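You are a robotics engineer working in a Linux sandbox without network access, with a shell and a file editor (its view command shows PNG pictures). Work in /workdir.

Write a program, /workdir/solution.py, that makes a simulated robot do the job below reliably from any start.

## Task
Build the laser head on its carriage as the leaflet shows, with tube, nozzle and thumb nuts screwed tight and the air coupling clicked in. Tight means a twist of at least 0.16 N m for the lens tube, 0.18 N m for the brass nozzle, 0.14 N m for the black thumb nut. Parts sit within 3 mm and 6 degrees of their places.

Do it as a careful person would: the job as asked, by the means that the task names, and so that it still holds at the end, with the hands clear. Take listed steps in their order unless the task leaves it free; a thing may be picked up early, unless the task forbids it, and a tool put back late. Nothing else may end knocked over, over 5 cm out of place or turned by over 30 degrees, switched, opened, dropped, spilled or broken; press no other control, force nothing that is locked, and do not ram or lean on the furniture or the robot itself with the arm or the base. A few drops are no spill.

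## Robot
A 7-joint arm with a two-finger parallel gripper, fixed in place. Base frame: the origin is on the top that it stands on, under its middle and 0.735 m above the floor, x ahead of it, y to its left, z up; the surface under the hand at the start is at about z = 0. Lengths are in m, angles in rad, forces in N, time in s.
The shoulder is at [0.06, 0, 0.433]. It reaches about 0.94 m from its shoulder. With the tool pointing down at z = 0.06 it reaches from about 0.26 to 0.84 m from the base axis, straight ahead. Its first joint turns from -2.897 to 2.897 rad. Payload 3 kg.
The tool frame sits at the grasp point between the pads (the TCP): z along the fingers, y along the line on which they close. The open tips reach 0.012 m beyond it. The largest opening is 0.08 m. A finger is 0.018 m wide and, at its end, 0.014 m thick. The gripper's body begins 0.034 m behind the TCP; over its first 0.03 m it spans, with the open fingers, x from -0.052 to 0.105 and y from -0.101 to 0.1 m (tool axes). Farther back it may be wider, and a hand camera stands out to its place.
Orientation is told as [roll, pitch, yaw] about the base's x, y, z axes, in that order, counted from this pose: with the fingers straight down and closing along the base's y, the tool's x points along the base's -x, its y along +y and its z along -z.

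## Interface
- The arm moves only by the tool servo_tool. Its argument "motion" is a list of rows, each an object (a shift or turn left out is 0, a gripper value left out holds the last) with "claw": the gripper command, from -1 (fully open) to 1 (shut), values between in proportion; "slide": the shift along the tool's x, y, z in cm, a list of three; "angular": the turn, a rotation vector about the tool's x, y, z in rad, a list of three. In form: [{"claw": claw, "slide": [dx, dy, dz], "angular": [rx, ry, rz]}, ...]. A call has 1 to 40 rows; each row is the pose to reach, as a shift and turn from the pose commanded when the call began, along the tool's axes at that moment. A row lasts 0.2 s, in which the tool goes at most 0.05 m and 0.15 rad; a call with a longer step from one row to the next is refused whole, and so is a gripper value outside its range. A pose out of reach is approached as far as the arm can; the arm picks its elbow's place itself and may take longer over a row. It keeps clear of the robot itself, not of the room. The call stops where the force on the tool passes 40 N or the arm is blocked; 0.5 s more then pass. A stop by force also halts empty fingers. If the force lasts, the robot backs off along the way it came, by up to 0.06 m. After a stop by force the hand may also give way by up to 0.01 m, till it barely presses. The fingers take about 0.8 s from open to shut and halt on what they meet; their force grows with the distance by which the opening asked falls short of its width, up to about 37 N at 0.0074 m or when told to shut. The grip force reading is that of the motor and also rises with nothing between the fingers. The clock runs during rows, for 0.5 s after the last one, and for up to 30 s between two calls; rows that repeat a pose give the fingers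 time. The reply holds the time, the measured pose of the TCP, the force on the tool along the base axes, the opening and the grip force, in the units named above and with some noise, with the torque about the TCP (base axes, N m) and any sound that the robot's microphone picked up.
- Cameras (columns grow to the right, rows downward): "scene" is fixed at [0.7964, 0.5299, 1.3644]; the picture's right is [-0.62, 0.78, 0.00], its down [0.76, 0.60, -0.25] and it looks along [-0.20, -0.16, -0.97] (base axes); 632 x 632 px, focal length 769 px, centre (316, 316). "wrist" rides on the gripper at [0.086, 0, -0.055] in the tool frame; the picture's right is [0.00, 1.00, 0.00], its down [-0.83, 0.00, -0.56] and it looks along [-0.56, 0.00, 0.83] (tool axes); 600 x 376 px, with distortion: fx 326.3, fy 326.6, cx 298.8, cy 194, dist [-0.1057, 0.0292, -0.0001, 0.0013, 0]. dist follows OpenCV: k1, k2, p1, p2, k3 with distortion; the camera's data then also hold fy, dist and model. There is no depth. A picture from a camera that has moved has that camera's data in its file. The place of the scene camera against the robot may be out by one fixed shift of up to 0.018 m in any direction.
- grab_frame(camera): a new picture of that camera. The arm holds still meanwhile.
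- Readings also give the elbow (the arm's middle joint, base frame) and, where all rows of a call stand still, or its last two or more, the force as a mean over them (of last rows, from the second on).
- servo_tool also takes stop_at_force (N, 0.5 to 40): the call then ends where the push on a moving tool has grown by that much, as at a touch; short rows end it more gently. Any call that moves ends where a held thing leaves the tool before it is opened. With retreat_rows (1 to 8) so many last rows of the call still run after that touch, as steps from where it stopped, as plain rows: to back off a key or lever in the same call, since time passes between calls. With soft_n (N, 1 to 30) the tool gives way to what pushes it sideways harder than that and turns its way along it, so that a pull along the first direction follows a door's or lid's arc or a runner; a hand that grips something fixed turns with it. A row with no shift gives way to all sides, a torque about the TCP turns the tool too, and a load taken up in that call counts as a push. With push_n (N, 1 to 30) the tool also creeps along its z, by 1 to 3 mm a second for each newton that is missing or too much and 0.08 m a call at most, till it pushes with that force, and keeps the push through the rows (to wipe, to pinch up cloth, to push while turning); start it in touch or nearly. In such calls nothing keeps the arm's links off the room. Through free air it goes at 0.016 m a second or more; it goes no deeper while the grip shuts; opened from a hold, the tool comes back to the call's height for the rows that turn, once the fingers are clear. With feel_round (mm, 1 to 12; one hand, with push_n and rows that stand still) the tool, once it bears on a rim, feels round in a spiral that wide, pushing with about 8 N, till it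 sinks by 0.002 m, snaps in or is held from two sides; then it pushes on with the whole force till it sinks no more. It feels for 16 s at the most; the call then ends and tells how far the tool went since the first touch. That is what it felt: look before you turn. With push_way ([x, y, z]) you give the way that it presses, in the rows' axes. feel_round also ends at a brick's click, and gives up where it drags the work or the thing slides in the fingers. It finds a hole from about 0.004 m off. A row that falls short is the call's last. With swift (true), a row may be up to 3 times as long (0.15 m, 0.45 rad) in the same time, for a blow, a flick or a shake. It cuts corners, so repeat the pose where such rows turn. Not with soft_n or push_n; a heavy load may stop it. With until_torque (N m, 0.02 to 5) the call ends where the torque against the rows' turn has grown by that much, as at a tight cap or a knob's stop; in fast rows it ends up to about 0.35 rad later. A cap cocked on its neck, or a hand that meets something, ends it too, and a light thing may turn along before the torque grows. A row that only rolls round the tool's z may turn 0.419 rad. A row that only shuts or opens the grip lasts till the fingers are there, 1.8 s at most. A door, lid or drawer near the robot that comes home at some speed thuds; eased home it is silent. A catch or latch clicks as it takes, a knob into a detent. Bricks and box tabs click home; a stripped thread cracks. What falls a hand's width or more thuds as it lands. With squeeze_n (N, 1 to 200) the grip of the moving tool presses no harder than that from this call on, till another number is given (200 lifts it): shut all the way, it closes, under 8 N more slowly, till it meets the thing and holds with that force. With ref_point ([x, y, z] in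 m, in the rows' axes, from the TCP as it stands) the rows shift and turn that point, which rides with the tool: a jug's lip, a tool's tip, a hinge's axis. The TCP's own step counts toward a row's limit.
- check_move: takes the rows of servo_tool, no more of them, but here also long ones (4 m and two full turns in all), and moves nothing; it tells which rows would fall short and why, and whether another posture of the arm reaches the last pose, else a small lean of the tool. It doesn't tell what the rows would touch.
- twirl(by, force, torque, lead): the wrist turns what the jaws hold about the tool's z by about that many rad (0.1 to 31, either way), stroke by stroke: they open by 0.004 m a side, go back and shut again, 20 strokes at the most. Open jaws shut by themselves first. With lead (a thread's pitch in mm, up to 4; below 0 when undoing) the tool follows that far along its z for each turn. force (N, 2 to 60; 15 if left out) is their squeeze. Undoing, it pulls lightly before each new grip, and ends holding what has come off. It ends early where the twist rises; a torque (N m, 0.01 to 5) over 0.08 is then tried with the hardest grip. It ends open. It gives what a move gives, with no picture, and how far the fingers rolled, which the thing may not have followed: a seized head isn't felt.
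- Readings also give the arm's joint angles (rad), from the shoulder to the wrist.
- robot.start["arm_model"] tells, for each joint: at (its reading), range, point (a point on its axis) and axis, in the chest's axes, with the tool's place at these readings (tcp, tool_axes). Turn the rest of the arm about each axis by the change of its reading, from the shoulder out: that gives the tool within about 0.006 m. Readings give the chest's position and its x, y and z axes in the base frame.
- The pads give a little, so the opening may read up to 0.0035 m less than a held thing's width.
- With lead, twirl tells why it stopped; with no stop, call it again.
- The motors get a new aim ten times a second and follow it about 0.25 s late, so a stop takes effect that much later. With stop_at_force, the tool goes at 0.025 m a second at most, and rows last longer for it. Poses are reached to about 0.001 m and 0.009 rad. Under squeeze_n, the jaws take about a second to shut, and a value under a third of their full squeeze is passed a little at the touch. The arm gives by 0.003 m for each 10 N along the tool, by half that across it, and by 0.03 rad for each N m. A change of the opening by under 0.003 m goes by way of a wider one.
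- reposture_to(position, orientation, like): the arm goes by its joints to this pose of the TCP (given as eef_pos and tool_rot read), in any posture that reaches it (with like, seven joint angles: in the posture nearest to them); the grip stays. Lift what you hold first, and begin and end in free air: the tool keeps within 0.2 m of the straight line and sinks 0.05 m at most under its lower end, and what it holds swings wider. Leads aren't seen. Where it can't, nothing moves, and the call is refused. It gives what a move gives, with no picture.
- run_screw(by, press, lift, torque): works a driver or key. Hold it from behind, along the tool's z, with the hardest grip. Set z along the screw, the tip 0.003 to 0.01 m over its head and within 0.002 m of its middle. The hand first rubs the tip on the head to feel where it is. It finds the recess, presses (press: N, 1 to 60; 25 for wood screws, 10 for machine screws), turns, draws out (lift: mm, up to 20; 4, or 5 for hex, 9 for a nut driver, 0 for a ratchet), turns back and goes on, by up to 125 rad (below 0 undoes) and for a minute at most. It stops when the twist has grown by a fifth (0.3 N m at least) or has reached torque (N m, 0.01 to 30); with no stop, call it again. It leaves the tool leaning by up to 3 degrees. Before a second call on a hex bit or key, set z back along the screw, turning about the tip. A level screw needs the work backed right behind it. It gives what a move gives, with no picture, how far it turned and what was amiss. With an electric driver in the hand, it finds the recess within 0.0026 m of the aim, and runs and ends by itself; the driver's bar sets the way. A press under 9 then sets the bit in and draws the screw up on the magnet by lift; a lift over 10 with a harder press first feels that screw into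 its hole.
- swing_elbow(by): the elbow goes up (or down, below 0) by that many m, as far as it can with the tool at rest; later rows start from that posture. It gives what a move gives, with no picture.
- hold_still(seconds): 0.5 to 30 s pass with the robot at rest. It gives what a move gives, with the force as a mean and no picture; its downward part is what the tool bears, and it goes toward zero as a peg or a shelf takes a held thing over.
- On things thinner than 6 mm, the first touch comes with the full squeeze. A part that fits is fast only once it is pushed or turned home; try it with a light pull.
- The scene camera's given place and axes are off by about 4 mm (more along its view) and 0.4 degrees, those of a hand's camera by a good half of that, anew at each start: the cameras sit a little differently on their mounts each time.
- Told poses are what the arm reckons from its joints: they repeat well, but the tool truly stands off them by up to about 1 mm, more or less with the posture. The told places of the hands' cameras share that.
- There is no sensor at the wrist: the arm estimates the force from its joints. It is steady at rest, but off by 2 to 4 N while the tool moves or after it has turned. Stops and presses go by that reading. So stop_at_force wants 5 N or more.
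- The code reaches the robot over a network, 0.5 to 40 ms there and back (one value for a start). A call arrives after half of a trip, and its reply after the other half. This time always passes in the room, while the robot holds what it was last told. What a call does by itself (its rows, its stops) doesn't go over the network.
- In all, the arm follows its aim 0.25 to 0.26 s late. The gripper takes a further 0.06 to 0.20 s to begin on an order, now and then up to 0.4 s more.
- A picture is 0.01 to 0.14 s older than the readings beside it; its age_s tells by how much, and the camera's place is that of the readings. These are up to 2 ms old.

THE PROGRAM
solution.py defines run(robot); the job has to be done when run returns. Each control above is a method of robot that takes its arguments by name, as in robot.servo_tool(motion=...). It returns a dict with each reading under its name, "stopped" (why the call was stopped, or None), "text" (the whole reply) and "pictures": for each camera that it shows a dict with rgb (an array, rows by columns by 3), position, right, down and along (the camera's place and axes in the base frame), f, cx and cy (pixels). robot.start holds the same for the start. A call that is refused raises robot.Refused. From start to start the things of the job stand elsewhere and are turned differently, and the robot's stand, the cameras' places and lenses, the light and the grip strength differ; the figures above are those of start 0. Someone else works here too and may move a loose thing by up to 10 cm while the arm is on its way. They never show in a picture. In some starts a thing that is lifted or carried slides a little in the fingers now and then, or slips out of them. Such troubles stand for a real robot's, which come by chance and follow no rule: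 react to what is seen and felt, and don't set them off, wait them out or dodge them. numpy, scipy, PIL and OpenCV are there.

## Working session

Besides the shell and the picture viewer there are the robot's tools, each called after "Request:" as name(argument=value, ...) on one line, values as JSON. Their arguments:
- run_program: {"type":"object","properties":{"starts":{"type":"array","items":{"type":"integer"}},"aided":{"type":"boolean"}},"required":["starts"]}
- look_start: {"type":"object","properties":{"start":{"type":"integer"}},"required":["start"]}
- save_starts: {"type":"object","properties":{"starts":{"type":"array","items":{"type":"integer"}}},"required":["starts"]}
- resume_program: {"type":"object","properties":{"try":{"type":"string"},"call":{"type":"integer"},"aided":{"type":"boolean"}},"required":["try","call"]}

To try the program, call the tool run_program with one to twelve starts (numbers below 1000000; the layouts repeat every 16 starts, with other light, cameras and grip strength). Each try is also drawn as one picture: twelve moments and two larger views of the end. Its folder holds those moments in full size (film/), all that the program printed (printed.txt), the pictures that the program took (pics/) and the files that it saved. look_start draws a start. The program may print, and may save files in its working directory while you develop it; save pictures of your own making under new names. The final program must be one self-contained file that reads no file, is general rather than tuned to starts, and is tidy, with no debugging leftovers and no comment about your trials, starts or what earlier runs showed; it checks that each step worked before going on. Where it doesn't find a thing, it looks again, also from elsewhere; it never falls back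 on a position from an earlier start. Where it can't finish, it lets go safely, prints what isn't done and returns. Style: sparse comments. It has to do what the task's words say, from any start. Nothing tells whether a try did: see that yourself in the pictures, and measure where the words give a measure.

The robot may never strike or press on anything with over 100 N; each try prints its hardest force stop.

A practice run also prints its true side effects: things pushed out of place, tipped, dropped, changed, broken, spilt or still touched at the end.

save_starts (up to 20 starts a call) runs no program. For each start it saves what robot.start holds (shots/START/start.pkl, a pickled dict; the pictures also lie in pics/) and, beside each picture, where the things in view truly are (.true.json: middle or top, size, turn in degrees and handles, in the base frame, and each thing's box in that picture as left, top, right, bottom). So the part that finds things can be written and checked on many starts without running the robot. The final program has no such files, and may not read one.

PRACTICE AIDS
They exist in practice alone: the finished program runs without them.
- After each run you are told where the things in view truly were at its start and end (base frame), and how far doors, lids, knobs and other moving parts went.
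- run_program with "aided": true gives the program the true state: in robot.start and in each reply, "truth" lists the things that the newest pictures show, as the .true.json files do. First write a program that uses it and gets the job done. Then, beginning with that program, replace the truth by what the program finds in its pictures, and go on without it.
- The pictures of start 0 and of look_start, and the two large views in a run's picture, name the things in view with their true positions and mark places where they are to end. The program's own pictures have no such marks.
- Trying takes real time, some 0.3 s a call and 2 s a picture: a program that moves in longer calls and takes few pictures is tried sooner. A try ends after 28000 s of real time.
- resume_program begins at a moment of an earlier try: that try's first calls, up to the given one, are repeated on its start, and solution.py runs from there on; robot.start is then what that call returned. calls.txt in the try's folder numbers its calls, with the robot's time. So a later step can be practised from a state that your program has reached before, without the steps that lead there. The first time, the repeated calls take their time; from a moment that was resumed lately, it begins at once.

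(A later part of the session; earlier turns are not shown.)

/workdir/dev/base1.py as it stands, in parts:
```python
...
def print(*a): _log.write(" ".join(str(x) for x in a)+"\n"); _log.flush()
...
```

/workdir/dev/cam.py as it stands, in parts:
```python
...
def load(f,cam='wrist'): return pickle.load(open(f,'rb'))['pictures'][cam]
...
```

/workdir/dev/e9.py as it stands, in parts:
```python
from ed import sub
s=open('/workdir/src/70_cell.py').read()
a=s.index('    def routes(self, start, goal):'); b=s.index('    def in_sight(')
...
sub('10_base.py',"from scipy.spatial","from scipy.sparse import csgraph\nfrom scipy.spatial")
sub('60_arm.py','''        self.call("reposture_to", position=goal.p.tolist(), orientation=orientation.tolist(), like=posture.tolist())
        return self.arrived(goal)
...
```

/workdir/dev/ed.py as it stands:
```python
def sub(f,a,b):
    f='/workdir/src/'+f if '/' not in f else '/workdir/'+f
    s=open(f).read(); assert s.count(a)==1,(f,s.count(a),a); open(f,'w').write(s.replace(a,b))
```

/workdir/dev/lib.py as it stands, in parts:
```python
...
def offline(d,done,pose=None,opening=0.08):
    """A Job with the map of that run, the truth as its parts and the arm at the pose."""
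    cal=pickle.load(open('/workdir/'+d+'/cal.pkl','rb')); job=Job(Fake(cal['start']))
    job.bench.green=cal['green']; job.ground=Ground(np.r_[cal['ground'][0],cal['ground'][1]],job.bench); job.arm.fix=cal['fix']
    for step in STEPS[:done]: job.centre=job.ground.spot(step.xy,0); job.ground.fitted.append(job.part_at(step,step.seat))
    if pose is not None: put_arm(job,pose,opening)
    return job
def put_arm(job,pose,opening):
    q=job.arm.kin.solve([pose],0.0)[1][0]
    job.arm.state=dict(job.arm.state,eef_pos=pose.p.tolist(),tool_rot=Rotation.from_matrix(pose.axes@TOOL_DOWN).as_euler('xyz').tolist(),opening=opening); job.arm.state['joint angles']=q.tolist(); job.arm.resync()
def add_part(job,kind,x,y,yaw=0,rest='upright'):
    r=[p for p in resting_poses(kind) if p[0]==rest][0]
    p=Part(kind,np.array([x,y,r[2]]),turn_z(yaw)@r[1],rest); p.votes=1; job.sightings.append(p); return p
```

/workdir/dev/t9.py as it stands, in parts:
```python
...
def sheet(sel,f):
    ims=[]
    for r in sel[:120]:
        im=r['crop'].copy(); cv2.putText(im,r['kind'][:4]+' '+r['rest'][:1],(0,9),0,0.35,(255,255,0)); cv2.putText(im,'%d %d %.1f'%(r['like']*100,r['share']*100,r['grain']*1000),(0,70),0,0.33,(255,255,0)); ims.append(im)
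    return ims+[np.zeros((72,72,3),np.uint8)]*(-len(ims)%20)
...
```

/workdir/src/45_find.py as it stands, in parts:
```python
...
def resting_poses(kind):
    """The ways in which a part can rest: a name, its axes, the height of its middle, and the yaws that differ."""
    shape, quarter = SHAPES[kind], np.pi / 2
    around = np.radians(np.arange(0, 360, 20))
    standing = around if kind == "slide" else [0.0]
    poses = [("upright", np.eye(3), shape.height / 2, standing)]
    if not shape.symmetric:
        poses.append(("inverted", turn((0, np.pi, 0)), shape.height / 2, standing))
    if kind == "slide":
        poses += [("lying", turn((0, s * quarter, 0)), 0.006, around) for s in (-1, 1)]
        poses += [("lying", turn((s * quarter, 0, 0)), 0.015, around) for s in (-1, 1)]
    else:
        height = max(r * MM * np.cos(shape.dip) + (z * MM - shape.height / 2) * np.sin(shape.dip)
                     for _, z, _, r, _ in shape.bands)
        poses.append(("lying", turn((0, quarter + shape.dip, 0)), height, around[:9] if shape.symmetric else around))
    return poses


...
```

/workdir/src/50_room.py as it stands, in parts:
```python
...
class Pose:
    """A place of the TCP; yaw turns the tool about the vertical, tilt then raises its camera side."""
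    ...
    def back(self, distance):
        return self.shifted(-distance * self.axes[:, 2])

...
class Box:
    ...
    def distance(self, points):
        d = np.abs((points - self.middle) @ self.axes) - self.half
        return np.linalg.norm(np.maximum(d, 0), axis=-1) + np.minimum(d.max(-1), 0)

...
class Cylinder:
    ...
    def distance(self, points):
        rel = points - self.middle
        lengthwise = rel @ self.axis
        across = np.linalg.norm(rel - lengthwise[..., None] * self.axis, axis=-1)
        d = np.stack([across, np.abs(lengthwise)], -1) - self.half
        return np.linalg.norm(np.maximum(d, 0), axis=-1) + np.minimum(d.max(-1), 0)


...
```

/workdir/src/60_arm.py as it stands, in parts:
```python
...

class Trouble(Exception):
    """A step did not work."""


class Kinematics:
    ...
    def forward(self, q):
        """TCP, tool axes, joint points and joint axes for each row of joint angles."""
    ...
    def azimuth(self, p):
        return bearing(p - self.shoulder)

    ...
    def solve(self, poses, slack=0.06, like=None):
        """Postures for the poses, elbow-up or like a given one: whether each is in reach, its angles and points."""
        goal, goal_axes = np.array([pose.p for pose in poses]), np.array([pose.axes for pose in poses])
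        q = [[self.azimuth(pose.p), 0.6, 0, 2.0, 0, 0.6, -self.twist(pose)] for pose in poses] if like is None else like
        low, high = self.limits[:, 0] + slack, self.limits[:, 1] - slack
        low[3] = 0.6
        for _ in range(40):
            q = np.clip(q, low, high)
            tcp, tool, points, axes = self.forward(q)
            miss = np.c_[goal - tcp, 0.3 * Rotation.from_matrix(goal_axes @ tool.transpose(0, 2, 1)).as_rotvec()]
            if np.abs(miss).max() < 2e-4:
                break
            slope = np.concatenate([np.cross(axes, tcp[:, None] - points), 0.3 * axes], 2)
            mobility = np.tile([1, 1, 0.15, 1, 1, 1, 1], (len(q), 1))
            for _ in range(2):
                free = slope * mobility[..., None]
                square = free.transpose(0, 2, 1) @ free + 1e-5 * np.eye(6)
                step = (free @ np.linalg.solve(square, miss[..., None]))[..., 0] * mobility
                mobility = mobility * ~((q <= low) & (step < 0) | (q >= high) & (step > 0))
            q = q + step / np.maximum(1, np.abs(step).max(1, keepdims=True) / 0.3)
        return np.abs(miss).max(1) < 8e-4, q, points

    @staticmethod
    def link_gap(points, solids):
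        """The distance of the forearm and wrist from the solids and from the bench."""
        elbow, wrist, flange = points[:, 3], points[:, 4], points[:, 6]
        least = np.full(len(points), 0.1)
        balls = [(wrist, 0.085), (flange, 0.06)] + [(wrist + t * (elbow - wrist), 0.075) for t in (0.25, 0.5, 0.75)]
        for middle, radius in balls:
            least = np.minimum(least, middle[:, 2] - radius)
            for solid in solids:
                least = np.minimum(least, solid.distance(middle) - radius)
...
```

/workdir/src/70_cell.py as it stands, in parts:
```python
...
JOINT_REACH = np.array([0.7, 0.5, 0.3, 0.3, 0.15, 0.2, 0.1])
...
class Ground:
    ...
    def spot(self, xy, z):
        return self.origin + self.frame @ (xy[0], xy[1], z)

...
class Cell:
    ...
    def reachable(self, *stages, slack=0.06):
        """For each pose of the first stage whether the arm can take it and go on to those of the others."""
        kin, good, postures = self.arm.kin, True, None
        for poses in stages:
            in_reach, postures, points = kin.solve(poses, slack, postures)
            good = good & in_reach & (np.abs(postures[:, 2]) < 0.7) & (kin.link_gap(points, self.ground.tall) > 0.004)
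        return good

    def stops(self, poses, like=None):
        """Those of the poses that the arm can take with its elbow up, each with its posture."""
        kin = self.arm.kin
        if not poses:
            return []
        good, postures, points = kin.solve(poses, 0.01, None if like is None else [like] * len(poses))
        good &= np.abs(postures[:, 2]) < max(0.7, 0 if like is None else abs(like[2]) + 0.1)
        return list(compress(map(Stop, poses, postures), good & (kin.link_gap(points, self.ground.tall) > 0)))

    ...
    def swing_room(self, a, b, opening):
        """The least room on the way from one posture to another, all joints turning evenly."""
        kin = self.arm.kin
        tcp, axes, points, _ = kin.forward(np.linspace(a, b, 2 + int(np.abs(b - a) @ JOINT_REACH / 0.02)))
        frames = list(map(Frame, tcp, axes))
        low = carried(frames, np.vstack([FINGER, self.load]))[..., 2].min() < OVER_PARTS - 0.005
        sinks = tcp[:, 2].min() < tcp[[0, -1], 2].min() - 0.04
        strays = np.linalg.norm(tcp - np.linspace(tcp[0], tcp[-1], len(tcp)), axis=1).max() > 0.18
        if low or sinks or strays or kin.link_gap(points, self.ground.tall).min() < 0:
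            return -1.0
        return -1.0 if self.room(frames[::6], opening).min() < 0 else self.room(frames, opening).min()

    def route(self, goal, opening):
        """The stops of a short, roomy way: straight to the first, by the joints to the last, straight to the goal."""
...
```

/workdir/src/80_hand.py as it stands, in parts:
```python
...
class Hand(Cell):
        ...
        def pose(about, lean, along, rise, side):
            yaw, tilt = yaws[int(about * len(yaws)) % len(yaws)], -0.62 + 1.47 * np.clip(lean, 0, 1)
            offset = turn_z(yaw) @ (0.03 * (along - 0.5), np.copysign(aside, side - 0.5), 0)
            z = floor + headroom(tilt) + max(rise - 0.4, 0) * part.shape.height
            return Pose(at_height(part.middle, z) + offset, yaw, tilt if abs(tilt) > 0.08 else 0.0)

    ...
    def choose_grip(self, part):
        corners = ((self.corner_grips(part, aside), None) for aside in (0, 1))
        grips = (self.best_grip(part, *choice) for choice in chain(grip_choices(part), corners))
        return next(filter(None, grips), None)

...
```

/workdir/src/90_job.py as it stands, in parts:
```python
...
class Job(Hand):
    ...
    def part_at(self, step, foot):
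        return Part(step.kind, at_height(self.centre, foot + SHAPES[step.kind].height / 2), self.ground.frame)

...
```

```bash
cd /workdir; cat src/50_room.py | sed -n 1,95p; cat dev/dbg.py dev/main.py dev/t48.py dev/t40.py dev/lib.py
```

```text
# ---------------------------------------------------------------- the hand among its obstacles

TOOL_DOWN = np.diag([-1.0, 1.0, -1.0])
TIP = 0.012


class Pose:
    """A place of the TCP; yaw turns the tool about the vertical, tilt then raises its camera side."""

    def __init__(self, p, yaw, tilt=0.0):
        self.p, self.yaw, self.tilt = np.array(p, float), float(yaw), float(tilt)
        self.axes = turn_z(yaw) @ turn((0, tilt, 0)) @ TOOL_DOWN

    def shifted(self, by):
        return Pose(self.p + by, self.yaw, self.tilt)

    def at(self, p):
        return Pose(p, self.yaw, self.tilt)

    def back(self, distance):
        return self.shifted(-distance * self.axes[:, 2])

    def like(self, other):
        return np.allclose(self.p, other.p, atol=0.004) and np.allclose(self.axes, other.axes, atol=0.03)


Frame = namedtuple("Frame", "p axes")


def between(a, b, pace):
    """Poses on the straight line from a to b; longer moves start and end gently."""
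    yaw_by = wrap(b.yaw - a.yaw)
    count = int(np.ceil(max(np.linalg.norm(b.p - a.p) / pace, np.hypot(yaw_by, b.tilt - a.tilt) / 0.1, 1)))
    shares = np.arange(1, count + 1) / count
    if count > 1:
        shares = np.r_[0.4 / count, shares[:-1], 1 - 0.35 / count, 1]
    return [Pose(a.p + t * (b.p - a.p), a.yaw + t * yaw_by, a.tilt + t * (b.tilt - a.tilt)) for t in shares]


def box_points(low, high, step):
    """Points on the faces of a box."""
    axes = [np.linspace(a, b, int(np.ceil((b - a) / step)) + 1) for a, b in zip(low, high)]
    points = np.stack(np.meshgrid(*axes), -1).reshape(-1, 3)
    return points[(np.isclose(points, low) | np.isclose(points, high)).any(1)]


HAND_BODY = np.vstack([
    box_points((-0.019, -0.101, -0.100), (0.019, 0.101, -0.035), 0.02),
    box_points((-0.019, -0.101, -0.035), (0.019, 0.101, -0.035), 0.008),
    box_points((-0.052, -0.015, -0.081), (-0.030, 0.015, -0.044), 0.008),
    (0.089, 0, -0.067) + box_points((-0.0125, -0.014, -0.0125), (0.0125, 0.014, 0.0125), 0.008) @ turn((0, 0.6, 0)),
    circle((0, 0, -0.108), 0.045, 28)[0], circle((0, 0, -0.14), 0.045, 14)[0],
    box_points((-0.02, -0.086, -0.135), (0.03, -0.05, -0.108), 0.03)])
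FINGER = np.vstack([box_points((-0.009, 0, -0.006), (0.009, 0.014, TIP), 0.006),
                    box_points((-0.010, 0.010, -0.020), (0.010, 0.021, -0.016), 0.01),
                    box_points((-0.0105, 0.010, -0.034), (0.0105, 0.027, -0.026), 0.01)])


def finger_points(opening):
    one = FINGER + (0, opening / 2, 0)
    return np.vstack([one, one * (1, -1, 1)])


class Box:
    def __init__(self, origin, axes, low, high):
        low, high = np.array(low, float), np.array(high, float)
        self.middle, self.axes, self.half = origin + axes @ (low + high) / 2, axes, (high - low) / 2
        self.radius = float(np.linalg.norm(self.half))

    def distance(self, points):
        d = np.abs((points - self.middle) @ self.axes) - self.half
        return np.linalg.norm(np.maximum(d, 0), axis=-1) + np.minimum(d.max(-1), 0)

    def hides(self, points, eye):
        return behind_box((points - self.middle) @ self.axes, (eye - self.middle) @ self.axes, -self.half, self.half)


class Cylinder:
    def __init__(self, foot, radius, height, axis=UP):
        self.middle, self.axis, self.half = foot + axis * height / 2, axis, np.array([radius, height / 2])
        self.radius = float(np.linalg.norm(self.half))

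    def distance(self, points):
        rel = points - self.middle
        lengthwise = rel @ self.axis
        across = np.linalg.norm(rel - lengthwise[..., None] * self.axis, axis=-1)
        d = np.stack([across, np.abs(lengthwise)], -1) - self.half
        return np.linalg.norm(np.maximum(d, 0), axis=-1) + np.minimum(d.max(-1), 0)


def gap(points, solids):
    """For each set of points (the last axis but one) its least distance from the solids, 0.1 m at most."""
    middle = points.mean(-2)
    reach = np.linalg.norm(points - middle[..., None, :], axis=-1).max(-1)

import pickle as _pk, time as _tm
CAP=135
_log=open("log.txt","w")
def log(*a): _log.write(" ".join(str(x) for x in a)+"\n"); _log.flush()
np.set_printoptions(precision=4,suppress=True,linewidth=200)
class Tap:
    """Records pictures and calls."""
    def __init__(s,r):
        s.r=r; s.start=r.start; s.Refused=r.Refused; s.n=0; s.last=r.start; s.tag=''; s.truth=r.start.get('truth')
    def __getattr__(s,name):
        f=getattr(s.r,name)
        def g(**kw):
            try: r=f(**kw)
            except s.Refused as e: log('  REFUSED',name,kw,e); raise
            s.n+=1
            if s.n==CAP: log('  ! CALL CAP'); raise RuntimeError('call cap')
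            if r.get('truth') is not None: s.truth=r['truth']
            if name=='grab_frame':
                pic=r['pictures'][kw['camera']]
                _pk.dump(dict(pic=pic,cam=kw['camera'],truth=r.get('truth'),tag=s.tag,state={k:v for k,v in s.last.items() if k not in('pictures','truth')}),open(f'g{s.n:04d}.pkl','wb'))
                log(f'  #{s.n} picture',kw['camera'],s.tag)
            elif name!='check_move':
                s.last=r; l=r
                extra=[x[:400] for x in l['text'].split('\n') if not x.startswith(('time','eef_pos','tool_rot','force','ft_torque','opening','grasp_force','joint','elbow','chest','mean'))]
                log(f'  #{s.n}',name[:5],len(kw.get('motion',[])),{k:v for k,v in kw.items() if k not in('motion','position','orientation','like')} or '',l['time'],l['eef_pos'],l['tool_rot'],'F',l['force'],'o',l['opening'],l['grasp_force'],'q',np.round(l['joint angles'],1)[1:].tolist(),extra or '')
            else: log(f'  #{s.n} check',r['text'][:200])
            return r
        return g

def truth_of(robot,kind=None):
    N={'steel spacer':'spacer','white guide wheel':'wheel','black thumb nut':'nut','red dot pointer':'pointer','air coupling':'coupling','blue mirror slide':'slide','lens tube':'tube','mounted lens':'lens','red seal ring':'ring','brass nozzle':'nozzle'}
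    return [(N[t['name']],t['centre'],t['tilt'],t['yaw']) for t in (robot.truth or []) if t['name'] in N and kind in (None,N[t['name']])]
def _wrap(cls,name,before=None,after=None):
    f=getattr(cls,name)
    def g(self,*a,**k):
        if before: before(self,*a,**k)
        try: r=f(self,*a,**k)
        except Trouble as e:
            log('  !',name,type(e).__name__,e); raise
        if after: after(self,r,*a,**k)
        return r
    setattr(cls,name,g)
def _ps(ps): return ' '.join('%s%s(%.3f %.3f t%.2f v%.2f)'%(p.kind,'' if p.rest=='upright' else '/'+p.rest,p.middle[0],p.middle[1],p.trust,p.votes) for p in ps)
def _inst(s,step): s.robot.tag=step.name; log('STEP',step.name,'call',s.robot.n)
def _save(s):
    _pk.dump(dict(fix=s.arm.fix,scene_fix=np.zeros(6),origin=s.ground.origin,frame=s.ground.frame,ground=_pk_ground(s.ground),green=s.bench.green,start={k:v for k,v in s.robot.start.items() if k not in('pictures','truth')}),open('cal.pkl','wb'))
def _pk_ground(g): return (g.origin,g.yaw)
def _surv(s,r,*a): log('MAP',s.ground.origin,np.degrees(s.ground.yaw),s.arm.fix,s.ground.leaflet_known,_ps(s.parts)); _save(s)
_wrap(Job,'install',_inst)
_wrap(Cell,'survey',None,_surv)
_wrap(Cell,'note',None,lambda s,r,*a:log('  saw',_ps(r)))
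_wrap(Cell,'travel')
_wrap(Hand,'choose_grip',None,lambda s,r,p:log('  ! no grip',p.kind,p.middle,p.rest) if r is None else log('  grip',p.kind,r.pose.p,p.rest,'tw %.0f tilt %.2f open %.3f then %.2f'%(np.degrees(s.arm.kin.twist(r.pose)),r.pose.tilt,r.opening,r.then)))
_wrap(Hand,'take',None,lambda s,r,p:log('TOOK',p.kind,p.middle,s.held.middle*1000,'open',s.held_opening,truth_of(s.robot,p.kind)))
def _rel(s,step):
    return ((s.held_now().foot-s.ground.spot(step.xy,0))@s.arm.axes*1000).round(1) if s.held else None
def _true_hold(s):
    p=s.held_now(); c=[t for t in truth_of(s.robot,p.kind) if np.linalg.norm(np.array(t[1])-p.middle)<0.03]
    return [(((np.array(t[1])-p.middle)@s.arm.axes*1000).round(1),t[2]) for t in c]
_wrap(Hand,'measure_hold',None,lambda s,r:(log('HOLD',s.held.kind,(r[0]*1000).round(1),round(r[1],2),'true',_true_hold(s)),_pk.dump((s.held.kind,s.held.middle,s.held.axes),open('h%04d.pkl'%s.robot.n,'wb'))))
_wrap(Job,'insert',None,lambda s,r,step:log('IN',step.name,_rel(s,step),step.start))
_wrap(Job,'fasten',None,lambda s,r,step:log('FAST',step.name,r))
_wrap(Job,'feel_foot',None,lambda s,r,step:log('FOOT',step.name,None if r is None else round((r-step.seat)*1000,1)))
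_wrap(Job,'take_back',lambda s,step,f:log('TAKEBACK',step.name,f))
_wrap(Hand,'put_down',lambda s,t:log('PUT',s.held.kind,t))
_wrap(Hand,'check_fingers'); _wrap(Hand,'pick'); _wrap(Hand,'free_place')
_run=run
def run(robot):
    t=Tap(robot)
    try: _run(t)
    finally: log('END cpu',_tm.process_time())
def _tb(f):
    def g(*a,**k):
        try: return f(*a,**k)
        except Trouble: raise
        except Exception:
            import traceback; log('  ! EXC',traceback.format_exc()); raise
    return g
Job.install=_tb(Job.install); Cell.survey=_tb(Cell.survey)
from lib import *
from t47 import picview
for d,c,kind,ns in (('1001',(0.345,-0.06,0.005),'spacer',(27,78,87,92,137,146,150)),('1004',(0.164,0.054,0.00575),'wheel',(23,35,112))):
    job=offline('runs/039_start'+d,0); c=np.array(c); exp=[]
    for n in ns:
        v=picview('/workdir/runs/038_start%s/pics/%03d_wrist.png'%(d,n),job.arm.fix)
        ps=[p for p in find_parts(v,job.ground,False,exp) if apart(p.middle,c)<0.03]
        w=unit((c-v.eye)*(1,1,0)); s=np.cross(UP,w)
        print(d,n,'elev %.0f'%np.degrees(np.arcsin(unit(v.eye-c)[2])),[(p.kind,'t%.2f along %.1f side %.1f'%(p.trust,(p.middle-c)@w*1000,(p.middle-c)@s*1000)) for p in ps])
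        exp=exp or ps[:1]
job=offline('runs/039_start1001',0); g=job.ground
import re
for line in open('/workdir/runs/039_start1001/log.txt'):
    if line.startswith(('  #62 ','  #64 ','  #61 ','  #60 ')): print(re.search(r'q \[[^]]*\]',line).group(0))
st=pickle.load(open('/workdir/runs/039_start1001/g0063.pkl','rb'))['state']; q=np.array([st['joint angles']]); print(q,st['elbow'])
tcp,ax,pts,axes=job.arm.kin.forward(q)
for k,p in enumerate(pts[0]): print(k,p,((p-g.origin)@g.frame).round(3),'stand',ROBOT_STAND.distance(p).round(3),'sheet',g.sheet.distance(p).round(3))
print(job.arm.kin.link_gap(pts,g.tall))
from lib import *
from multiprocessing import Pool
import json
def one(n):
    cv2.setNumThreads(1)
    st=pickle.load(open('/workdir/shots/%s/start.pkl'%n,'rb')); job=Job(Fake(st)); arm=job.arm
    scene=View(st['pictures']['scene']); pose,share=guess_carriage(scene); job.bench.add(scene)
    if pose is None: return n,'NO CARRIAGE'
    g=job.ground=Ground(pose,job.bench); notes=[]
    def move(goal,*a,**k):
        ok,q,_=arm.kin.solve([goal],0.0,[arm.state['joint angles']])
        notes.append('mv' if ok[0] else 'MV-UNREACH'); setq(goal,q[0]); return True
    def setq(p,q):
        arm.state=dict(arm.state,eef_pos=p.p.tolist(),tool_rot=Rotation.from_matrix(p.axes@TOOL_DOWN).as_euler('xyz').tolist()); arm.state['joint angles']=list(q); arm.resync()
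    arm.move=move; job.leave_wall(); got=0; t0=time.time()
    twists=[-90,0,90,180][::1 if arm.kin.twist(arm.pose)<np.pi/4 else -1]
    for count,twist in enumerate(twists+[135,45,-45]):
        if got==4: break
        yaw=arm.kin.azimuth(pose[:3])+np.radians(twist)
        eye=(0.21 if count else 0.25)*CAMERA_WAY+(0,0.055*(-1)**count,0)
        goal=Pose(at_height(pose,0.035)-Pose(pose[:3],yaw).axes@(eye+CAMERA_AT),yaw)
        if job.room([goal],0.08)[0]<=0.02: notes.append('room%d'%twist); continue
        try: s=job.route(goal,0.08); setq(goal,s[-1].posture); got+=1
        except Trouble: notes.append('noway%d'%twist)
    return n,round(share,2),pose[[0,1,3]].round(2).tolist(),g.leaflet_known,got,notes,st['eef_pos']
ns=sorted(int(x) for x in os.listdir('/workdir/shots') if int(sys.argv[1])<=int(x)<=int(sys.argv[2]))
with Pool(2) as P: R=P.map(one,ns,1)
print(len(R),'min share',min(r[1] for r in R))
ref={}
for r in R: ref.setdefault(r[0]%16,[]).append(r[2])
for r in R:
    m=np.array(ref[r[0]%16]); off=np.abs(np.r_[np.median(m[:,:2],0)-r[2][:2],np.median(wrap(m[:,2]-r[2][2]))*0.2]).max()
    if r[1]<0.7 or not r[3] or r[4]<4 or r[5] or off>0.03: print(r,round(off,3))
import glob, pickle, json, sys, time
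for f in sorted(glob.glob('/workdir/src/[0-9]*.py')): exec(compile(open(f).read(),f,'exec'))
from cam import grid, up, load
def dots(view,pts,k=3,im=None,col=(255,255,0)):
    if im is None: im=up(view.rgb,k)
    for u,v in view.project(pts):
        cv2.circle(im,(int(round(((u+0.5)*k-0.5)*16)),int(round(((v+0.5)*k-0.5)*16))),12,col,-1,cv2.LINE_AA,4)
    return im
def tapview(f,fix=None):
    g=pickle.load(open(f,'rb')); s=g['state']
    hand=(np.array(s['eef_pos']),Rotation.from_euler('xyz',s['tool_rot']).as_matrix()@TOOL_DOWN,s['opening']) if g['cam']=='wrist' else None
    v=View(g['pic'],fix,hand); v.g=g; return v
np.set_printoptions(precision=4,suppress=True,linewidth=200)
import os
NAMES={'steel spacer':'spacer','white guide wheel':'wheel','black thumb nut':'nut','red dot pointer':'pointer','air coupling':'coupling','blue mirror slide':'slide','lens tube':'tube','mounted lens':'lens','red seal ring':'ring','brass nozzle':'nozzle'}
def runviews(d):
    cal=pickle.load(open(d+'/cal.pkl','rb'))
    out=[]
    for f in sorted(glob.glob(d+'/g*.pkl')):
        v=tapview(f); v.correct(cal['fix'] if v.g['cam']=='wrist' else cal['scene_fix']); v.f=f; out.append(v)
    return cal,out
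RUNS=[d for d in sorted(glob.glob('/workdir/runs/01[01]_*')) if os.path.exists(d+'/cal.pkl')]
def crop(v,p,half=0.03,n=96):
    c=v.project(np.array(p,float)); s=half/v.pixel_size(np.array(p,float))
    M=np.array([[2*s/n,0,c[0]-s],[0,2*s/n,c[1]-s]])
    return cv2.warpAffine(v.rgb,M,(n,n),flags=cv2.INTER_CUBIC|cv2.WARP_INVERSE_MAP)
class Fake:
    class Refused(Exception): pass
    def __init__(s,start): s.start=start
def offline(d,done,pose=None,opening=0.08):
    """A Job with the map of that run, the truth as its parts and the arm at the pose."""
    cal=pickle.load(open('/workdir/'+d+'/cal.pkl','rb')); job=Job(Fake(cal['start']))
    job.bench.green=cal['green']; job.ground=Ground(np.r_[cal['ground'][0],cal['ground'][1]],job.bench); job.arm.fix=cal['fix']
    for step in STEPS[:done]: job.centre=job.ground.spot(step.xy,0); job.ground.fitted.append(job.part_at(step,step.seat))
    if pose is not None: put_arm(job,pose,opening)
    return job
def put_arm(job,pose,opening):
    q=job.arm.kin.solve([pose],0.0)[1][0]
    job.arm.state=dict(job.arm.state,eef_pos=pose.p.tolist(),tool_rot=Rotation.from_matrix(pose.axes@TOOL_DOWN).as_euler('xyz').tolist(),opening=opening); job.arm.state['joint angles']=q.tolist(); job.arm.resync()
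def add_part(job,kind,x,y,yaw=0,rest='upright'):
    r=[p for p in resting_poses(kind) if p[0]==rest][0]
    p=Part(kind,np.array([x,y,r[2]]),turn_z(yaw)@r[1],rest); p.votes=1; job.sightings.append(p); return p
```

```bash
cd /workdir/dev; cat > /tmp/p1.py <<'EOF'
from ed import sub
sub('60_arm.py','''        """Postures for the poses, elbow-up or like a given one: whether each is in reach, its angles and points."""''',
'''        """Postures for the poses, elbow-up or like a given one: whether each is in reach, and its angles."""''')
sub('60_arm.py','''        return np.abs(miss).max(1) < 8e-4, q, points

    @staticmethod
    def link_gap(points, solids):
        """The distance of the forearm and wrist from the solids and from the bench."""
        elbow, wrist, flange = points[:, 3], points[:, 4], points[:, 6]
        least = np.full(len(points), 0.1)
        balls = [(wrist, 0.085), (flange, 0.06)] + [(wrist + t * (elbow - wrist), 0.075) for t in (0.25, 0.5, 0.75)]
''','''        return np.abs(miss).max(1) < 8e-4, q

    def link_gap(self, q, solids):
        """For each posture the distance of the forearm and wrist from the solids and from the bench."""
        _, tool, points, axes = self.forward(q)
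        wrist, forearm, side, flange = points[:, 4], points[:, 3] - points[:, 4], axes[:, 5], points[:, 6]
        balls = [(wrist, 0.085), (flange, 0.06)] + [(wrist + t * forearm, 0.075) for t in (0.25, 0.5, 0.75)]
        balls += [(wrist + t * forearm + out * side, r) for t, out, r in FOREARM_BULGE]
        balls += [(flange - back * tool[:, :, 2], 0.055) for back in (0.07, 0.11, 0.15)]
        least = np.full(len(q), 0.1)
''')
sub('60_arm.py','''class Trouble(Exception):''','''# Balls on the side of the forearm: how far toward the elbow (as a share), how far out, and their radius.
FOREARM_BULGE = [(0.0, 0.08, 0.055), (0.25, 0.07, 0.05), (0.5, 0.04, 0.06)]


class Trouble(Exception):''')
sub('70_cell.py','''            in_reach, postures, points = kin.solve(poses, slack, postures)
            good = good & in_reach & (np.abs(postures[:, 2]) < 0.7) & (kin.link_gap(points, self.ground.tall) > 0.004)''',
'''            in_reach, postures = kin.solve(poses, slack, postures)
            good = good & in_reach & (np.abs(postures[:, 2]) < 0.7) & (kin.link_gap(postures, self.ground.tall) > 0.004)''')
sub('70_cell.py','good, postures, points = kin.solve(poses, 0.01','good, postures = kin.solve(poses, 0.01')
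sub('70_cell.py','good & (kin.link_gap(points, self.ground.tall) > 0)))','good & (kin.link_gap(postures, self.ground.tall) > 0)))')
sub('70_cell.py','''        tcp, axes, points, _ = kin.forward(np.linspace(a, b, 2 + int(np.abs(b - a) @ JOINT_REACH / 0.02)))
''','''        postures = np.linspace(a, b, 2 + int(np.abs(b - a) @ JOINT_REACH / 0.02))
        tcp, axes, _, _ = kin.forward(postures)
''')
sub('70_cell.py','kin.link_gap(points, self.ground.tall).min() < 0','kin.link_gap(postures, self.ground.tall).min() < 0')
EOF
cp /tmp/p1.py p1.py; python p1.py; rm p1.py; sed -i 's/ok,q,_=arm.kin.solve/ok,q=arm.kin.solve/' t40.py; grep -n "solve(" ../src/*.py | cut -c1-170; sed -n 95,151p ../src/50_room.py; cat laytest.py; cat t49.py
```

```text
../src/20_view.py:127:            step = -np.linalg.solve(normal_matrix, slope.T @ (weight * miss) + (x - start) / spread)
../src/60_arm.py:45:    def solve(self, poses, slack=0.06, like=None):
../src/60_arm.py:62:                step = (free @ np.linalg.solve(square, miss[..., None]))[..., 0] * mobility
../src/70_cell.py:144:            in_reach, postures = kin.solve(poses, slack, postures)
../src/70_cell.py:153:        good, postures = kin.solve(poses, 0.01, None if like is None else [like] * len(poses))
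../src/70_cell.py:195:        last = Stop(goal, arm.kin.solve([goal], 0.02)[1][0])
../src/70_cell.py:317:            arm.swing(goal, arm.kin.solve([goal])[1][0])
    reach = np.linalg.norm(points - middle[..., None, :], axis=-1).max(-1)
    least = np.full(points.shape[:-2], 0.1)
    for solid in solids:
        near = solid.distance(middle) - reach < least
        if near.any():
            least[near] = np.minimum(least[near], solid.distance(points[near]).min(-1))
    return least


def carried(poses, points):
    """Points of the tool's frame at each pose."""
    return np.array([pose.p for pose in poses])[:, None] + points @ np.array([pose.axes.T for pose in poses])


LEAFLET_WIDTH, LEAFLET_LENGTH, LEAFLET_LEAN = 0.42, 0.305, 0.49


def greenness(view):
    """How much each pixel looks like the bench, in light or shade."""
    tint = tints(cv2.GaussianBlur(view.light, (0, 0), 1.0)) - bench_tint(view)
    return (np.clip((0.5 - tint[..., 0]) / 0.2, 0, 1) * np.clip((0.55 - np.abs(tint[..., 1])) / 0.2, 0, 1)
            * np.clip(tint[..., 2] + 3.5, 0, 1)).astype(np.float32)


class Bench:
    """A map of where the bare bench has been seen."""
    LOW, SHAPE, STEP = np.array([-0.3, -1.0]), (350, 500), 0.004

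    def __init__(self):
        self.green = np.zeros(self.SHAPE[::-1], np.float32)

    def add(self, view):
        level, known = level_map(view, greenness(view), self.LOW, self.SHAPE, self.STEP, 0.0)
        self.green = np.maximum(self.green, level * known)

    def at(self, points):
        cells = (np.asarray(points)[..., :2] - self.LOW) / self.STEP
        flat = cells.reshape(-1, 2)
        values = ndimage.map_coordinates(self.green, flat.T[::-1], order=1)
        return values.reshape(cells.shape[:-1])

    def find_leaflet(self, origin, axes):
        """The middle of the leaflet's foot behind the carriage, its axes, and how well it shows."""
        row = np.linspace(-0.2, 0.2, 21)
        inside = np.array([[x, y, 0] for x in row for y in (0.006, 0.016)])
        before = np.array([[x, y, 0] for x in row for y in (-0.006, -0.016)])
        beside = np.array([[s * x, y, 0] for s in (-1, 1) for x in (0.222, 0.235) for y in (0.004, 0.012)])
        feet = np.array([[x, y, 0] for x in np.arange(-0.25, 0.25, 0.008) for y in np.arange(0.09, 0.33, 0.004)])
        feet, best = origin + feet @ axes.T, (-9.0, None, None)
        for yaw in np.radians(np.arange(-16, 17, 2)):
            frame = axes @ turn_z(yaw)
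            a, b, c = (self.at(feet[:, None] + z @ frame.T).mean(1) for z in (inside, before, beside))
            score = b - a + 0.25 * c
            if score.max() > best[0]:
                best = (float(score.max()), feet[score.argmax()], frame)
        return best[1], best[2], best[0]


def _run(robot):
    job=Job(robot); job.survey([s.kind for s in STEPS]); choices=grip_choices
    def tip(part):
        for tilt,then in ((0.85,-0.62),(-0.62,0.9)):
            yield [Pose(part.foot+max(GRIPS[part.kind][0]*MM*0.7,headroom(tilt))*UP,yaw,tilt) for yaw in grip_yaws(part,12)],then
    def ends(part):
        yield list(choices(part))[2]
    for kind,mode in KINDS:
        robot.tag=kind; log('STEP',kind,'call',robot.n); job.failed=[]
        try:
            globals()['grip_choices']=tip
            g,_=job.pick(kind); globals()['grip_choices']=choices
            job.put_down(g.then)
            if mode:
                globals()['grip_choices']=ends
                g,_=job.pick(kind); globals()['grip_choices']=choices
                job.put_down(g.then)
            job.fetch(kind); log('FAST',kind,'upright again'); job.put_aside()
        except Exception as e:
            log('  ! failed',kind,repr(e)); globals()['grip_choices']=choices
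            if job.held: job.put_aside()
    job.withdraw()
KINDS=[('nozzle',0),('lens',0),('ring',0),('coupling',1),('tube',1)]
from lib import *
import re
for d in ('021_start25','025_start54','039_start1001'):
    job=offline('runs/'+d,0); g=job.ground; kin=job.arm.kin
    for line in open('/workdir/runs/'+d+'/log.txt'):
        if 'leant' not in line: continue
        L=[eval(x) for x in re.findall(r'\[[-0-9., e]+\]',line)[:4]]
        p,r,q=L[0],L[1],L[3]
        fr=Frame(np.array(p),Rotation.from_euler('xyz',r).as_matrix()@TOOL_DOWN)
        q0=[np.arctan2(p[1],p[0]-0.06)]+q if len(q)==6 else q
        ok,qq,pts=kin.solve([fr],0.0,[q0]); _,_,pts,axes=kin.forward(qq)
        print(d,line[:8],qq.round(2),'wrist',((pts[0,4]-g.origin)@g.frame).round(3),'j6 axis',(axes[0,5]@g.frame).round(2),'fore',(unit(pts[0,3]-pts[0,4])@g.frame).round(2),'sheet %.3f'%g.sheet.distance(pts[0,4]))
print(kin.points,kin.axes,kin.zero)
```

```bash
cd /workdir; for d in runs/*; do [ -f $d/cal.pkl ] && echo -n "$(basename $d) "; done; echo; ls shots/200 shots/200/pics; python -c "
import json,glob
f=glob.glob('shots/200/pics/*scene*true.json')[0]; t=json.load(open(f)); print(type(t), (t if isinstance(t,list) else list(t.values())[0])[:2])"; grep -l layouts.pkl dev/*.py; cat dev/t47.py | head -20
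```

```text
010_start10 010_start12 011_start0 011_start1 011_start11 011_start13 011_start18 011_start3 011_start5 011_start6 011_start7 011_start8 011_start9 012_start2 012_start5 012_start6 013_start6 015_start0 015_start10 015_start12 015_start2 016_start12 016_start17 016_start19 016_start2 016_start20 016_start23 016_start24 016_start25 016_start27 016_start29 016_start30 016_start31 021_start12 021_start19 021_start2 021_start21 021_start22 021_start25 021_start27 021_start31 022_start12 022_start31 022_start37 022_start41 023_start28 023_start57 024_start12 024_start41 024_start57 025_start53 025_start54 027_start53 027_start54 028_start48 029_start49 029_start50 029_start51 029_start52 029_start55 029_start56 029_start58 029_start64 036_start113 036_start130 036_start205 036_start210 036_start244 036_start256 036_start261 036_start63 037_start205 037_start221 037_start237 039_start1001 039_start1004 
shots/200:
pics
start.pkl

shots/200/pics:
000_scene.json
000_scene.png
000_scene.true.json
000_wrist.json
000_wrist.png
000_wrist.true.json
dev/mc.py
dev/t23.py
from lib import *
def picview(f,fix=None):
    j=json.load(open(f[:-4]+'.json')); j['rgb']=cv2.imread(f)[...,::-1].copy(); return View(j,fix)
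if __name__=='__main__':
    d=sys.argv[1]; lo,hi=int(sys.argv[2]),int(sys.argv[3]); pts=[np.array(eval(a)) for a in sys.argv[4:]]; ims=[]
    for f in sorted(glob.glob('/workdir/runs/'+d+'/pics/*wrist.png')):
        n=int(os.path.basename(f)[:3])
        if not lo<=n<=hi: continue
        v=picview(f); im=v.rgb.copy()
        if not any(v.shows(v.project(p)) and v.pixel_size(p)>0 for p in pts): continue
        for p in pts: cv2.circle(im,tuple(v.project(p).astype(int).tolist()),30,(255,255,0),1)
        cv2.putText(im,str(n),(5,25),0,0.9,(255,255,0),2); ims.append(cv2.resize(im,(400,250),interpolation=cv2.INTER_AREA))
    ims=ims[:12]
    while len(ims)%3: ims.append(ims[0]*0)
    cv2.imwrite('../v/a.png',np.vstack([np.hstack(ims[i:i+3]) for i in range(0,len(ims),3)])[...,::-1])Traceback (most recent call last):
  File "<string>", line 3, in <module>
    f=glob.glob('shots/200/pics/*scene*true.json')[0]; t=json.load(open(f)); print(type(t), (t if isinstance(t,list) else list(t.values())[0])[:2])
                                                                                            ~~~~~~~~~~~~~~~~~~~~~~~~~~~~~~~~~~~~~~~~~~~~~~~~~~^^^^
TypeError: 'float' object is not subscriptable
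```

```bash
cd /workdir; cat dev/mc.py | head -40; python -c "
import pickle
L=pickle.load(open('dev/layouts.pkl','rb')); print(type(L),len(L)); k=list(L)[0]; print(k, str(L[k])[:700])"
```

```text
from lib import *
from multiprocessing import Pool
L=pickle.load(open('layouts.pkl','rb'))
pool={}
for o,fr,parts,d in L.values():
    for k,c,t in parts: pool.setdefault(k,[]).append((c-o)@fr)
DONE={s.kind:i for i,s in reversed(list(enumerate(STEPS)))}
dirs=[d[9:] for d in sorted(glob.glob('/workdir/runs/01[56]_*')+glob.glob('/workdir/runs/021_*')) if os.path.exists(d+'/cal.pkl')]
dirs=list({int(d.split('start')[1])%16:d for d in dirs}.values())
def one(seed):
    cv2.setNumThreads(1); r=np.random.default_rng(seed); d=dirs[seed%len(dirs)]; job=offline(d,0); g=job.ground; out=[]
    for st in STEPS:
        while True:
            c=pool[st.kind][r.integers(len(pool[st.kind]))]+r.normal(size=3)*0.04; p=g.spot(c,0.005); R=SHAPES[st.kind].radius
            if 0.16<np.hypot(*p[:2])<0.905 and min(s.distance(p) for s in job.solids())>R+0.001 and all(apart(p,q.middle)>0.035 for q in job.sightings): break
        add_part(job,st.kind,p[0],p[1],r.uniform(0,6.28))
    parts=list(job.sightings)
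    for st,p in zip(STEPS,parts):
        put_arm(job,Pose(g.spot(st.xy,0.13),job.arm.kin.azimuth(g.origin)),0.02); job.failed=[]; t=time.time(); res='noroute'
        for k in range(15):
            gr=job.choose_grip(p)
            if not gr: res='none'; break
            try: job.route(gr.pose.back(STAND_OFF),gr.opening); res='ok'; break
            except Trouble: job.failed+=2*[gr.pose]
        if res!='ok':
            keep=job.sightings; job.sightings=[p]; job.failed=[]; res+=' alone:%s'%bool(job.choose_grip(p)); job.sightings=keep
        out.append((res,k,st.kind,d[5:],p.middle[:2].round(3),((p.middle-g.origin)@g.frame)[:2].round(3),round(float(np.hypot(*p.middle[:2])),3),None if not gr else round(gr.pose.tilt,2),round(time.time()-t,1),seed))
        job.sightings.remove(p); job.centre=g.spot(st.xy,0); g.fitted.append(job.part_at(st,st.seat))
    return out
if __name__=='__main__':
    with Pool(2) as P: R=sum(P.map(one,range(int(sys.argv[1]),int(sys.argv[2])),1),[])
    print(len(R),'tilted',sum(bool(r[7]) for r in R),'slow',sum(r[8]>3 for r in R),'retries',sum(r[1]>0 for r in R))
    for r in R:
        if r[0]!='ok': print(*r)
<class 'dict'> 16
10 (array([0.31415862, 0.52970803, 0.        ]), array([[-0.00382513,  0.99999268,  0.        ],
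       [-0.99999268, -0.00382513,  0.        ],
       [ 0.        ,  0.        ,  1.        ]]), [('slide', array([0.481, 0.682, 0.018]), 0), ('pointer', array([0.292, 0.372, 0.017]), 0), ('lens', array([0.271, 0.74 , 0.008]), 0), ('ring', array([0.133, 0.735, 0.004]), 0), ('spacer', array([0.214, 0.127, 0.005]), 0), ('wheel', array([0.219, 0.324, 0.006]), 0), ('spacer', array([0.075, 0.397, 0.005]), 0), ('wheel', array([0.08 , 0.492, 0.006]), 0), ('coupling', array([0.212, 0.52 , 0.015]), 180), ('tube', array([0.186, 0.558, 0.018]), 0), ('nozzle', array([0.421, 0.588, 0.021]), 0), ('nut', array([0
```

```bash
cd /workdir/dev; cat > t50.py <<'EOF'
from lib import *
from multiprocessing import Pool
L=pickle.load(open('layouts.pkl','rb'))
dirs={}
for d in sorted(glob.glob('/workdir/runs/0*')):
    if os.path.exists(d+'/cal.pkl') and 'green' in pickle.load(open(d+'/cal.pkl','rb')) and 'start' in pickle.load(open(d+'/cal.pkl','rb')): dirs[int(d.split('start')[1])%16]=d[9:]
def one(k):
    cv2.setNumThreads(1); r=np.random.default_rng(k)
    if k not in dirs: return [('nodir',k)]
    job=offline(dirs[k],0); g=job.ground; o,fr,parts,_=L[k]; out=[]
    for kind,c,t in parts:
        p=g.origin+g.frame@((c-o)@fr)
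        add_part(job,kind,p[0],p[1],r.uniform(0,6.28),'inverted' if t>170 and kind!='coupling' else 'upright')
    for st in STEPS:
        ps=[p for p in job.sightings if p.kind==st.kind]
        if not ps: out.append(('missing',k,st.kind)); continue
        p=ps[0]
        put_arm(job,Pose(g.spot(st.xy,0.13),job.arm.kin.azimuth(g.origin)),0.02); job.failed=[]; t=time.time(); res='noroute'
        for n in range(15):
            gr=job.choose_grip(p)
            if not gr: res='none'; break
            try: job.route(gr.pose.back(STAND_OFF),gr.opening); res='ok'; break
            except Trouble: job.failed+=2*[gr.pose]
        if res!='ok' or n or gr.pose.tilt: out.append((res,k,n,st.kind,p.middle[:2].round(3),gr and (round(gr.pose.yaw,2),round(gr.pose.tilt,2),round(gr.opening,3)),round(time.time()-t,1)))
        job.sightings.remove(p); job.centre=g.spot(st.xy,0); g.fitted.append(job.part_at(st,st.seat))
    return out
if __name__=='__main__':
    with Pool(2) as P: R=sum(P.map(one,range(16),1),[])
    for r in R: print(*r)
EOF
time python t50.py
```

```text
ok 0 0 wheel [ 0.294 -0.068] (0.0, 0.2, np.float64(0.042)) 1.3
ok 0 0 coupling [0.19  0.199] (1.05, 0.5, np.float64(0.027)) 1.1
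ok 0 0 slide [0.861 0.255] (0.86, -0.62, np.float64(0.042)) 0.2
ok 1 0 spacer [0.774 0.334] (0.42, -0.2, np.float64(0.028)) 2.5
ok 1 0 nozzle [0.255 0.003] (0.0, 0.2, np.float64(0.047)) 1.5
ok 2 0 nut [0.254 0.147] (0.63, 0.2, np.float64(0.036)) 1.1
ok 3 0 spacer [ 0.425 -0.19 ] (2.3, -0.2, np.float64(0.022)) 0.4
ok 3 0 coupling [ 0.147 -0.191] (4.4, 0.35, np.float64(0.027)) 0.6
ok 3 0 ring [ 0.731 -0.462] (5.65, -0.35, np.float64(0.037)) 0.6
ok 4 0 nozzle [0.824 0.348] (3.14, 0.62, np.float64(0.047)) 0.4
ok 6 0 spacer [0.298 0.056] (0.21, 0.2, np.float64(0.028)) 5.9
ok 6 0 nut [ 0.207 -0.181] (5.03, 0.2, np.float64(0.036)) 3.2
ok 6 0 coupling [ 0.247 -0.079] (5.86, 0.2, np.float64(0.027)) 2.3
ok 7 0 nut [0.259 0.121] (0.84, 0.2, np.float64(0.036)) 2.9
ok 7 0 tube [0.432 0.73 ] (0.84, -0.35, np.float64(0.042)) 0.6
ok 8 0 nozzle [0.736 0.394] (0.63, -0.2, np.float64(0.047)) 1.5
ok 9 0 spacer [0.2   0.101] (0.42, 0.62, np.float64(0.028)) 1.0
ok 9 0 spacer [ 0.345 -0.06 ] (0.42, -0.62, np.float64(0.028)) 1.0
ok 10 0 spacer [0.214 0.128] (0.63, 0.5, np.float64(0.028)) 1.8
none 10 0 slide [0.48  0.684] None 4.5
ok 11 0 spacer [0.172 0.142] (0.42, 0.62, np.float64(0.028)) 0.6
ok 11 0 pointer [ 0.18  -0.043] (2.93, -0.62, np.float64(0.024)) 0.4
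ok 12 0 wheel [0.166 0.054] (3.04, -0.62, np.float64(0.042)) 3.6
ok 13 0 spacer [ 0.29  -0.062] (5.86, 0.2, np.float64(0.028)) 5.2
ok 13 0 nut [ 0.098 -0.159] (5.03, 0.5, np.float64(0.036)) 0.6
ok 14 0 nut [0.237 0.175] (0.84, 0.2, np.float64(0.036)) 2.0
ok 14 0 tube [0.894 0.063] (0.21, -0.5, np.float64(0.042)) 0.6
ok 15 0 spacer [0.243 0.093] (0.84, 0.35, np.float64(0.028)) 0.8
real	1m11.960s
user	2m13.974s
sys	0m1.563s
```

```bash
cd /workdir/dev; python - <<'EOF'
import json,glob
for n in (202,218,234,250):
    t=json.load(open(f'/workdir/shots/{n}/pics/000_scene.true.json'))
    th=[v for v in t.values() if isinstance(v,list) and v and isinstance(v[0],dict)][0]
    print(n,[(x['centre'],x['yaw']) for x in th if 'slide' in x['name']])
EOF
cat > t51.py <<'EOF'
from t50 import *
import t50,lib
k=10
job=offline(dirs[k],0); g=job.ground; o,fr,parts,_=L[k]
c=[c for kind,c,t in parts if kind=='slide'][0]; p=g.origin+g.frame@((c-o)@fr); print(dirs[k],(c-o)@fr,g.sheet.distance(p))
for bulge in (list(lib.FOREARM_BULGE),[]):
    lib.FOREARM_BULGE[:]=bulge; res=[]
    for yaw in range(0,90,10):
        job.sightings=[]; s=add_part(job,'slide',p[0],p[1],np.radians(yaw))
        put_arm(job,Pose(g.spot((0,0),0.13),job.arm.kin.azimuth(g.origin)),0.02)
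        gr=job.choose_grip(s); res.append((yaw,gr and round(gr.pose.tilt,2)))
    print(res)
EOF
python t51.py
```

```text
202 [([0.481, 0.682, 0.018], 21.0)]
218 [([0.481, 0.682, 0.018], 21.0)]
234 [([0.481, 0.682, 0.018], 21.0)]
250 [([0.481, 0.682, 0.018], 21.0)]
runs/029_start58 [-0.1529  0.1663  0.018 ] 0.04191266229436634
[(0, 0.35), (10, -0.2), (20, 0.5), (30, 0.82), (40, None), (50, None), (60, None), (70, None), (80, -0.08)]
[(0, 0.35), (10, -0.2), (20, 0.5), (30, 0.82), (40, None), (50, None), (60, None), (70, None), (80, -0.08)]
```

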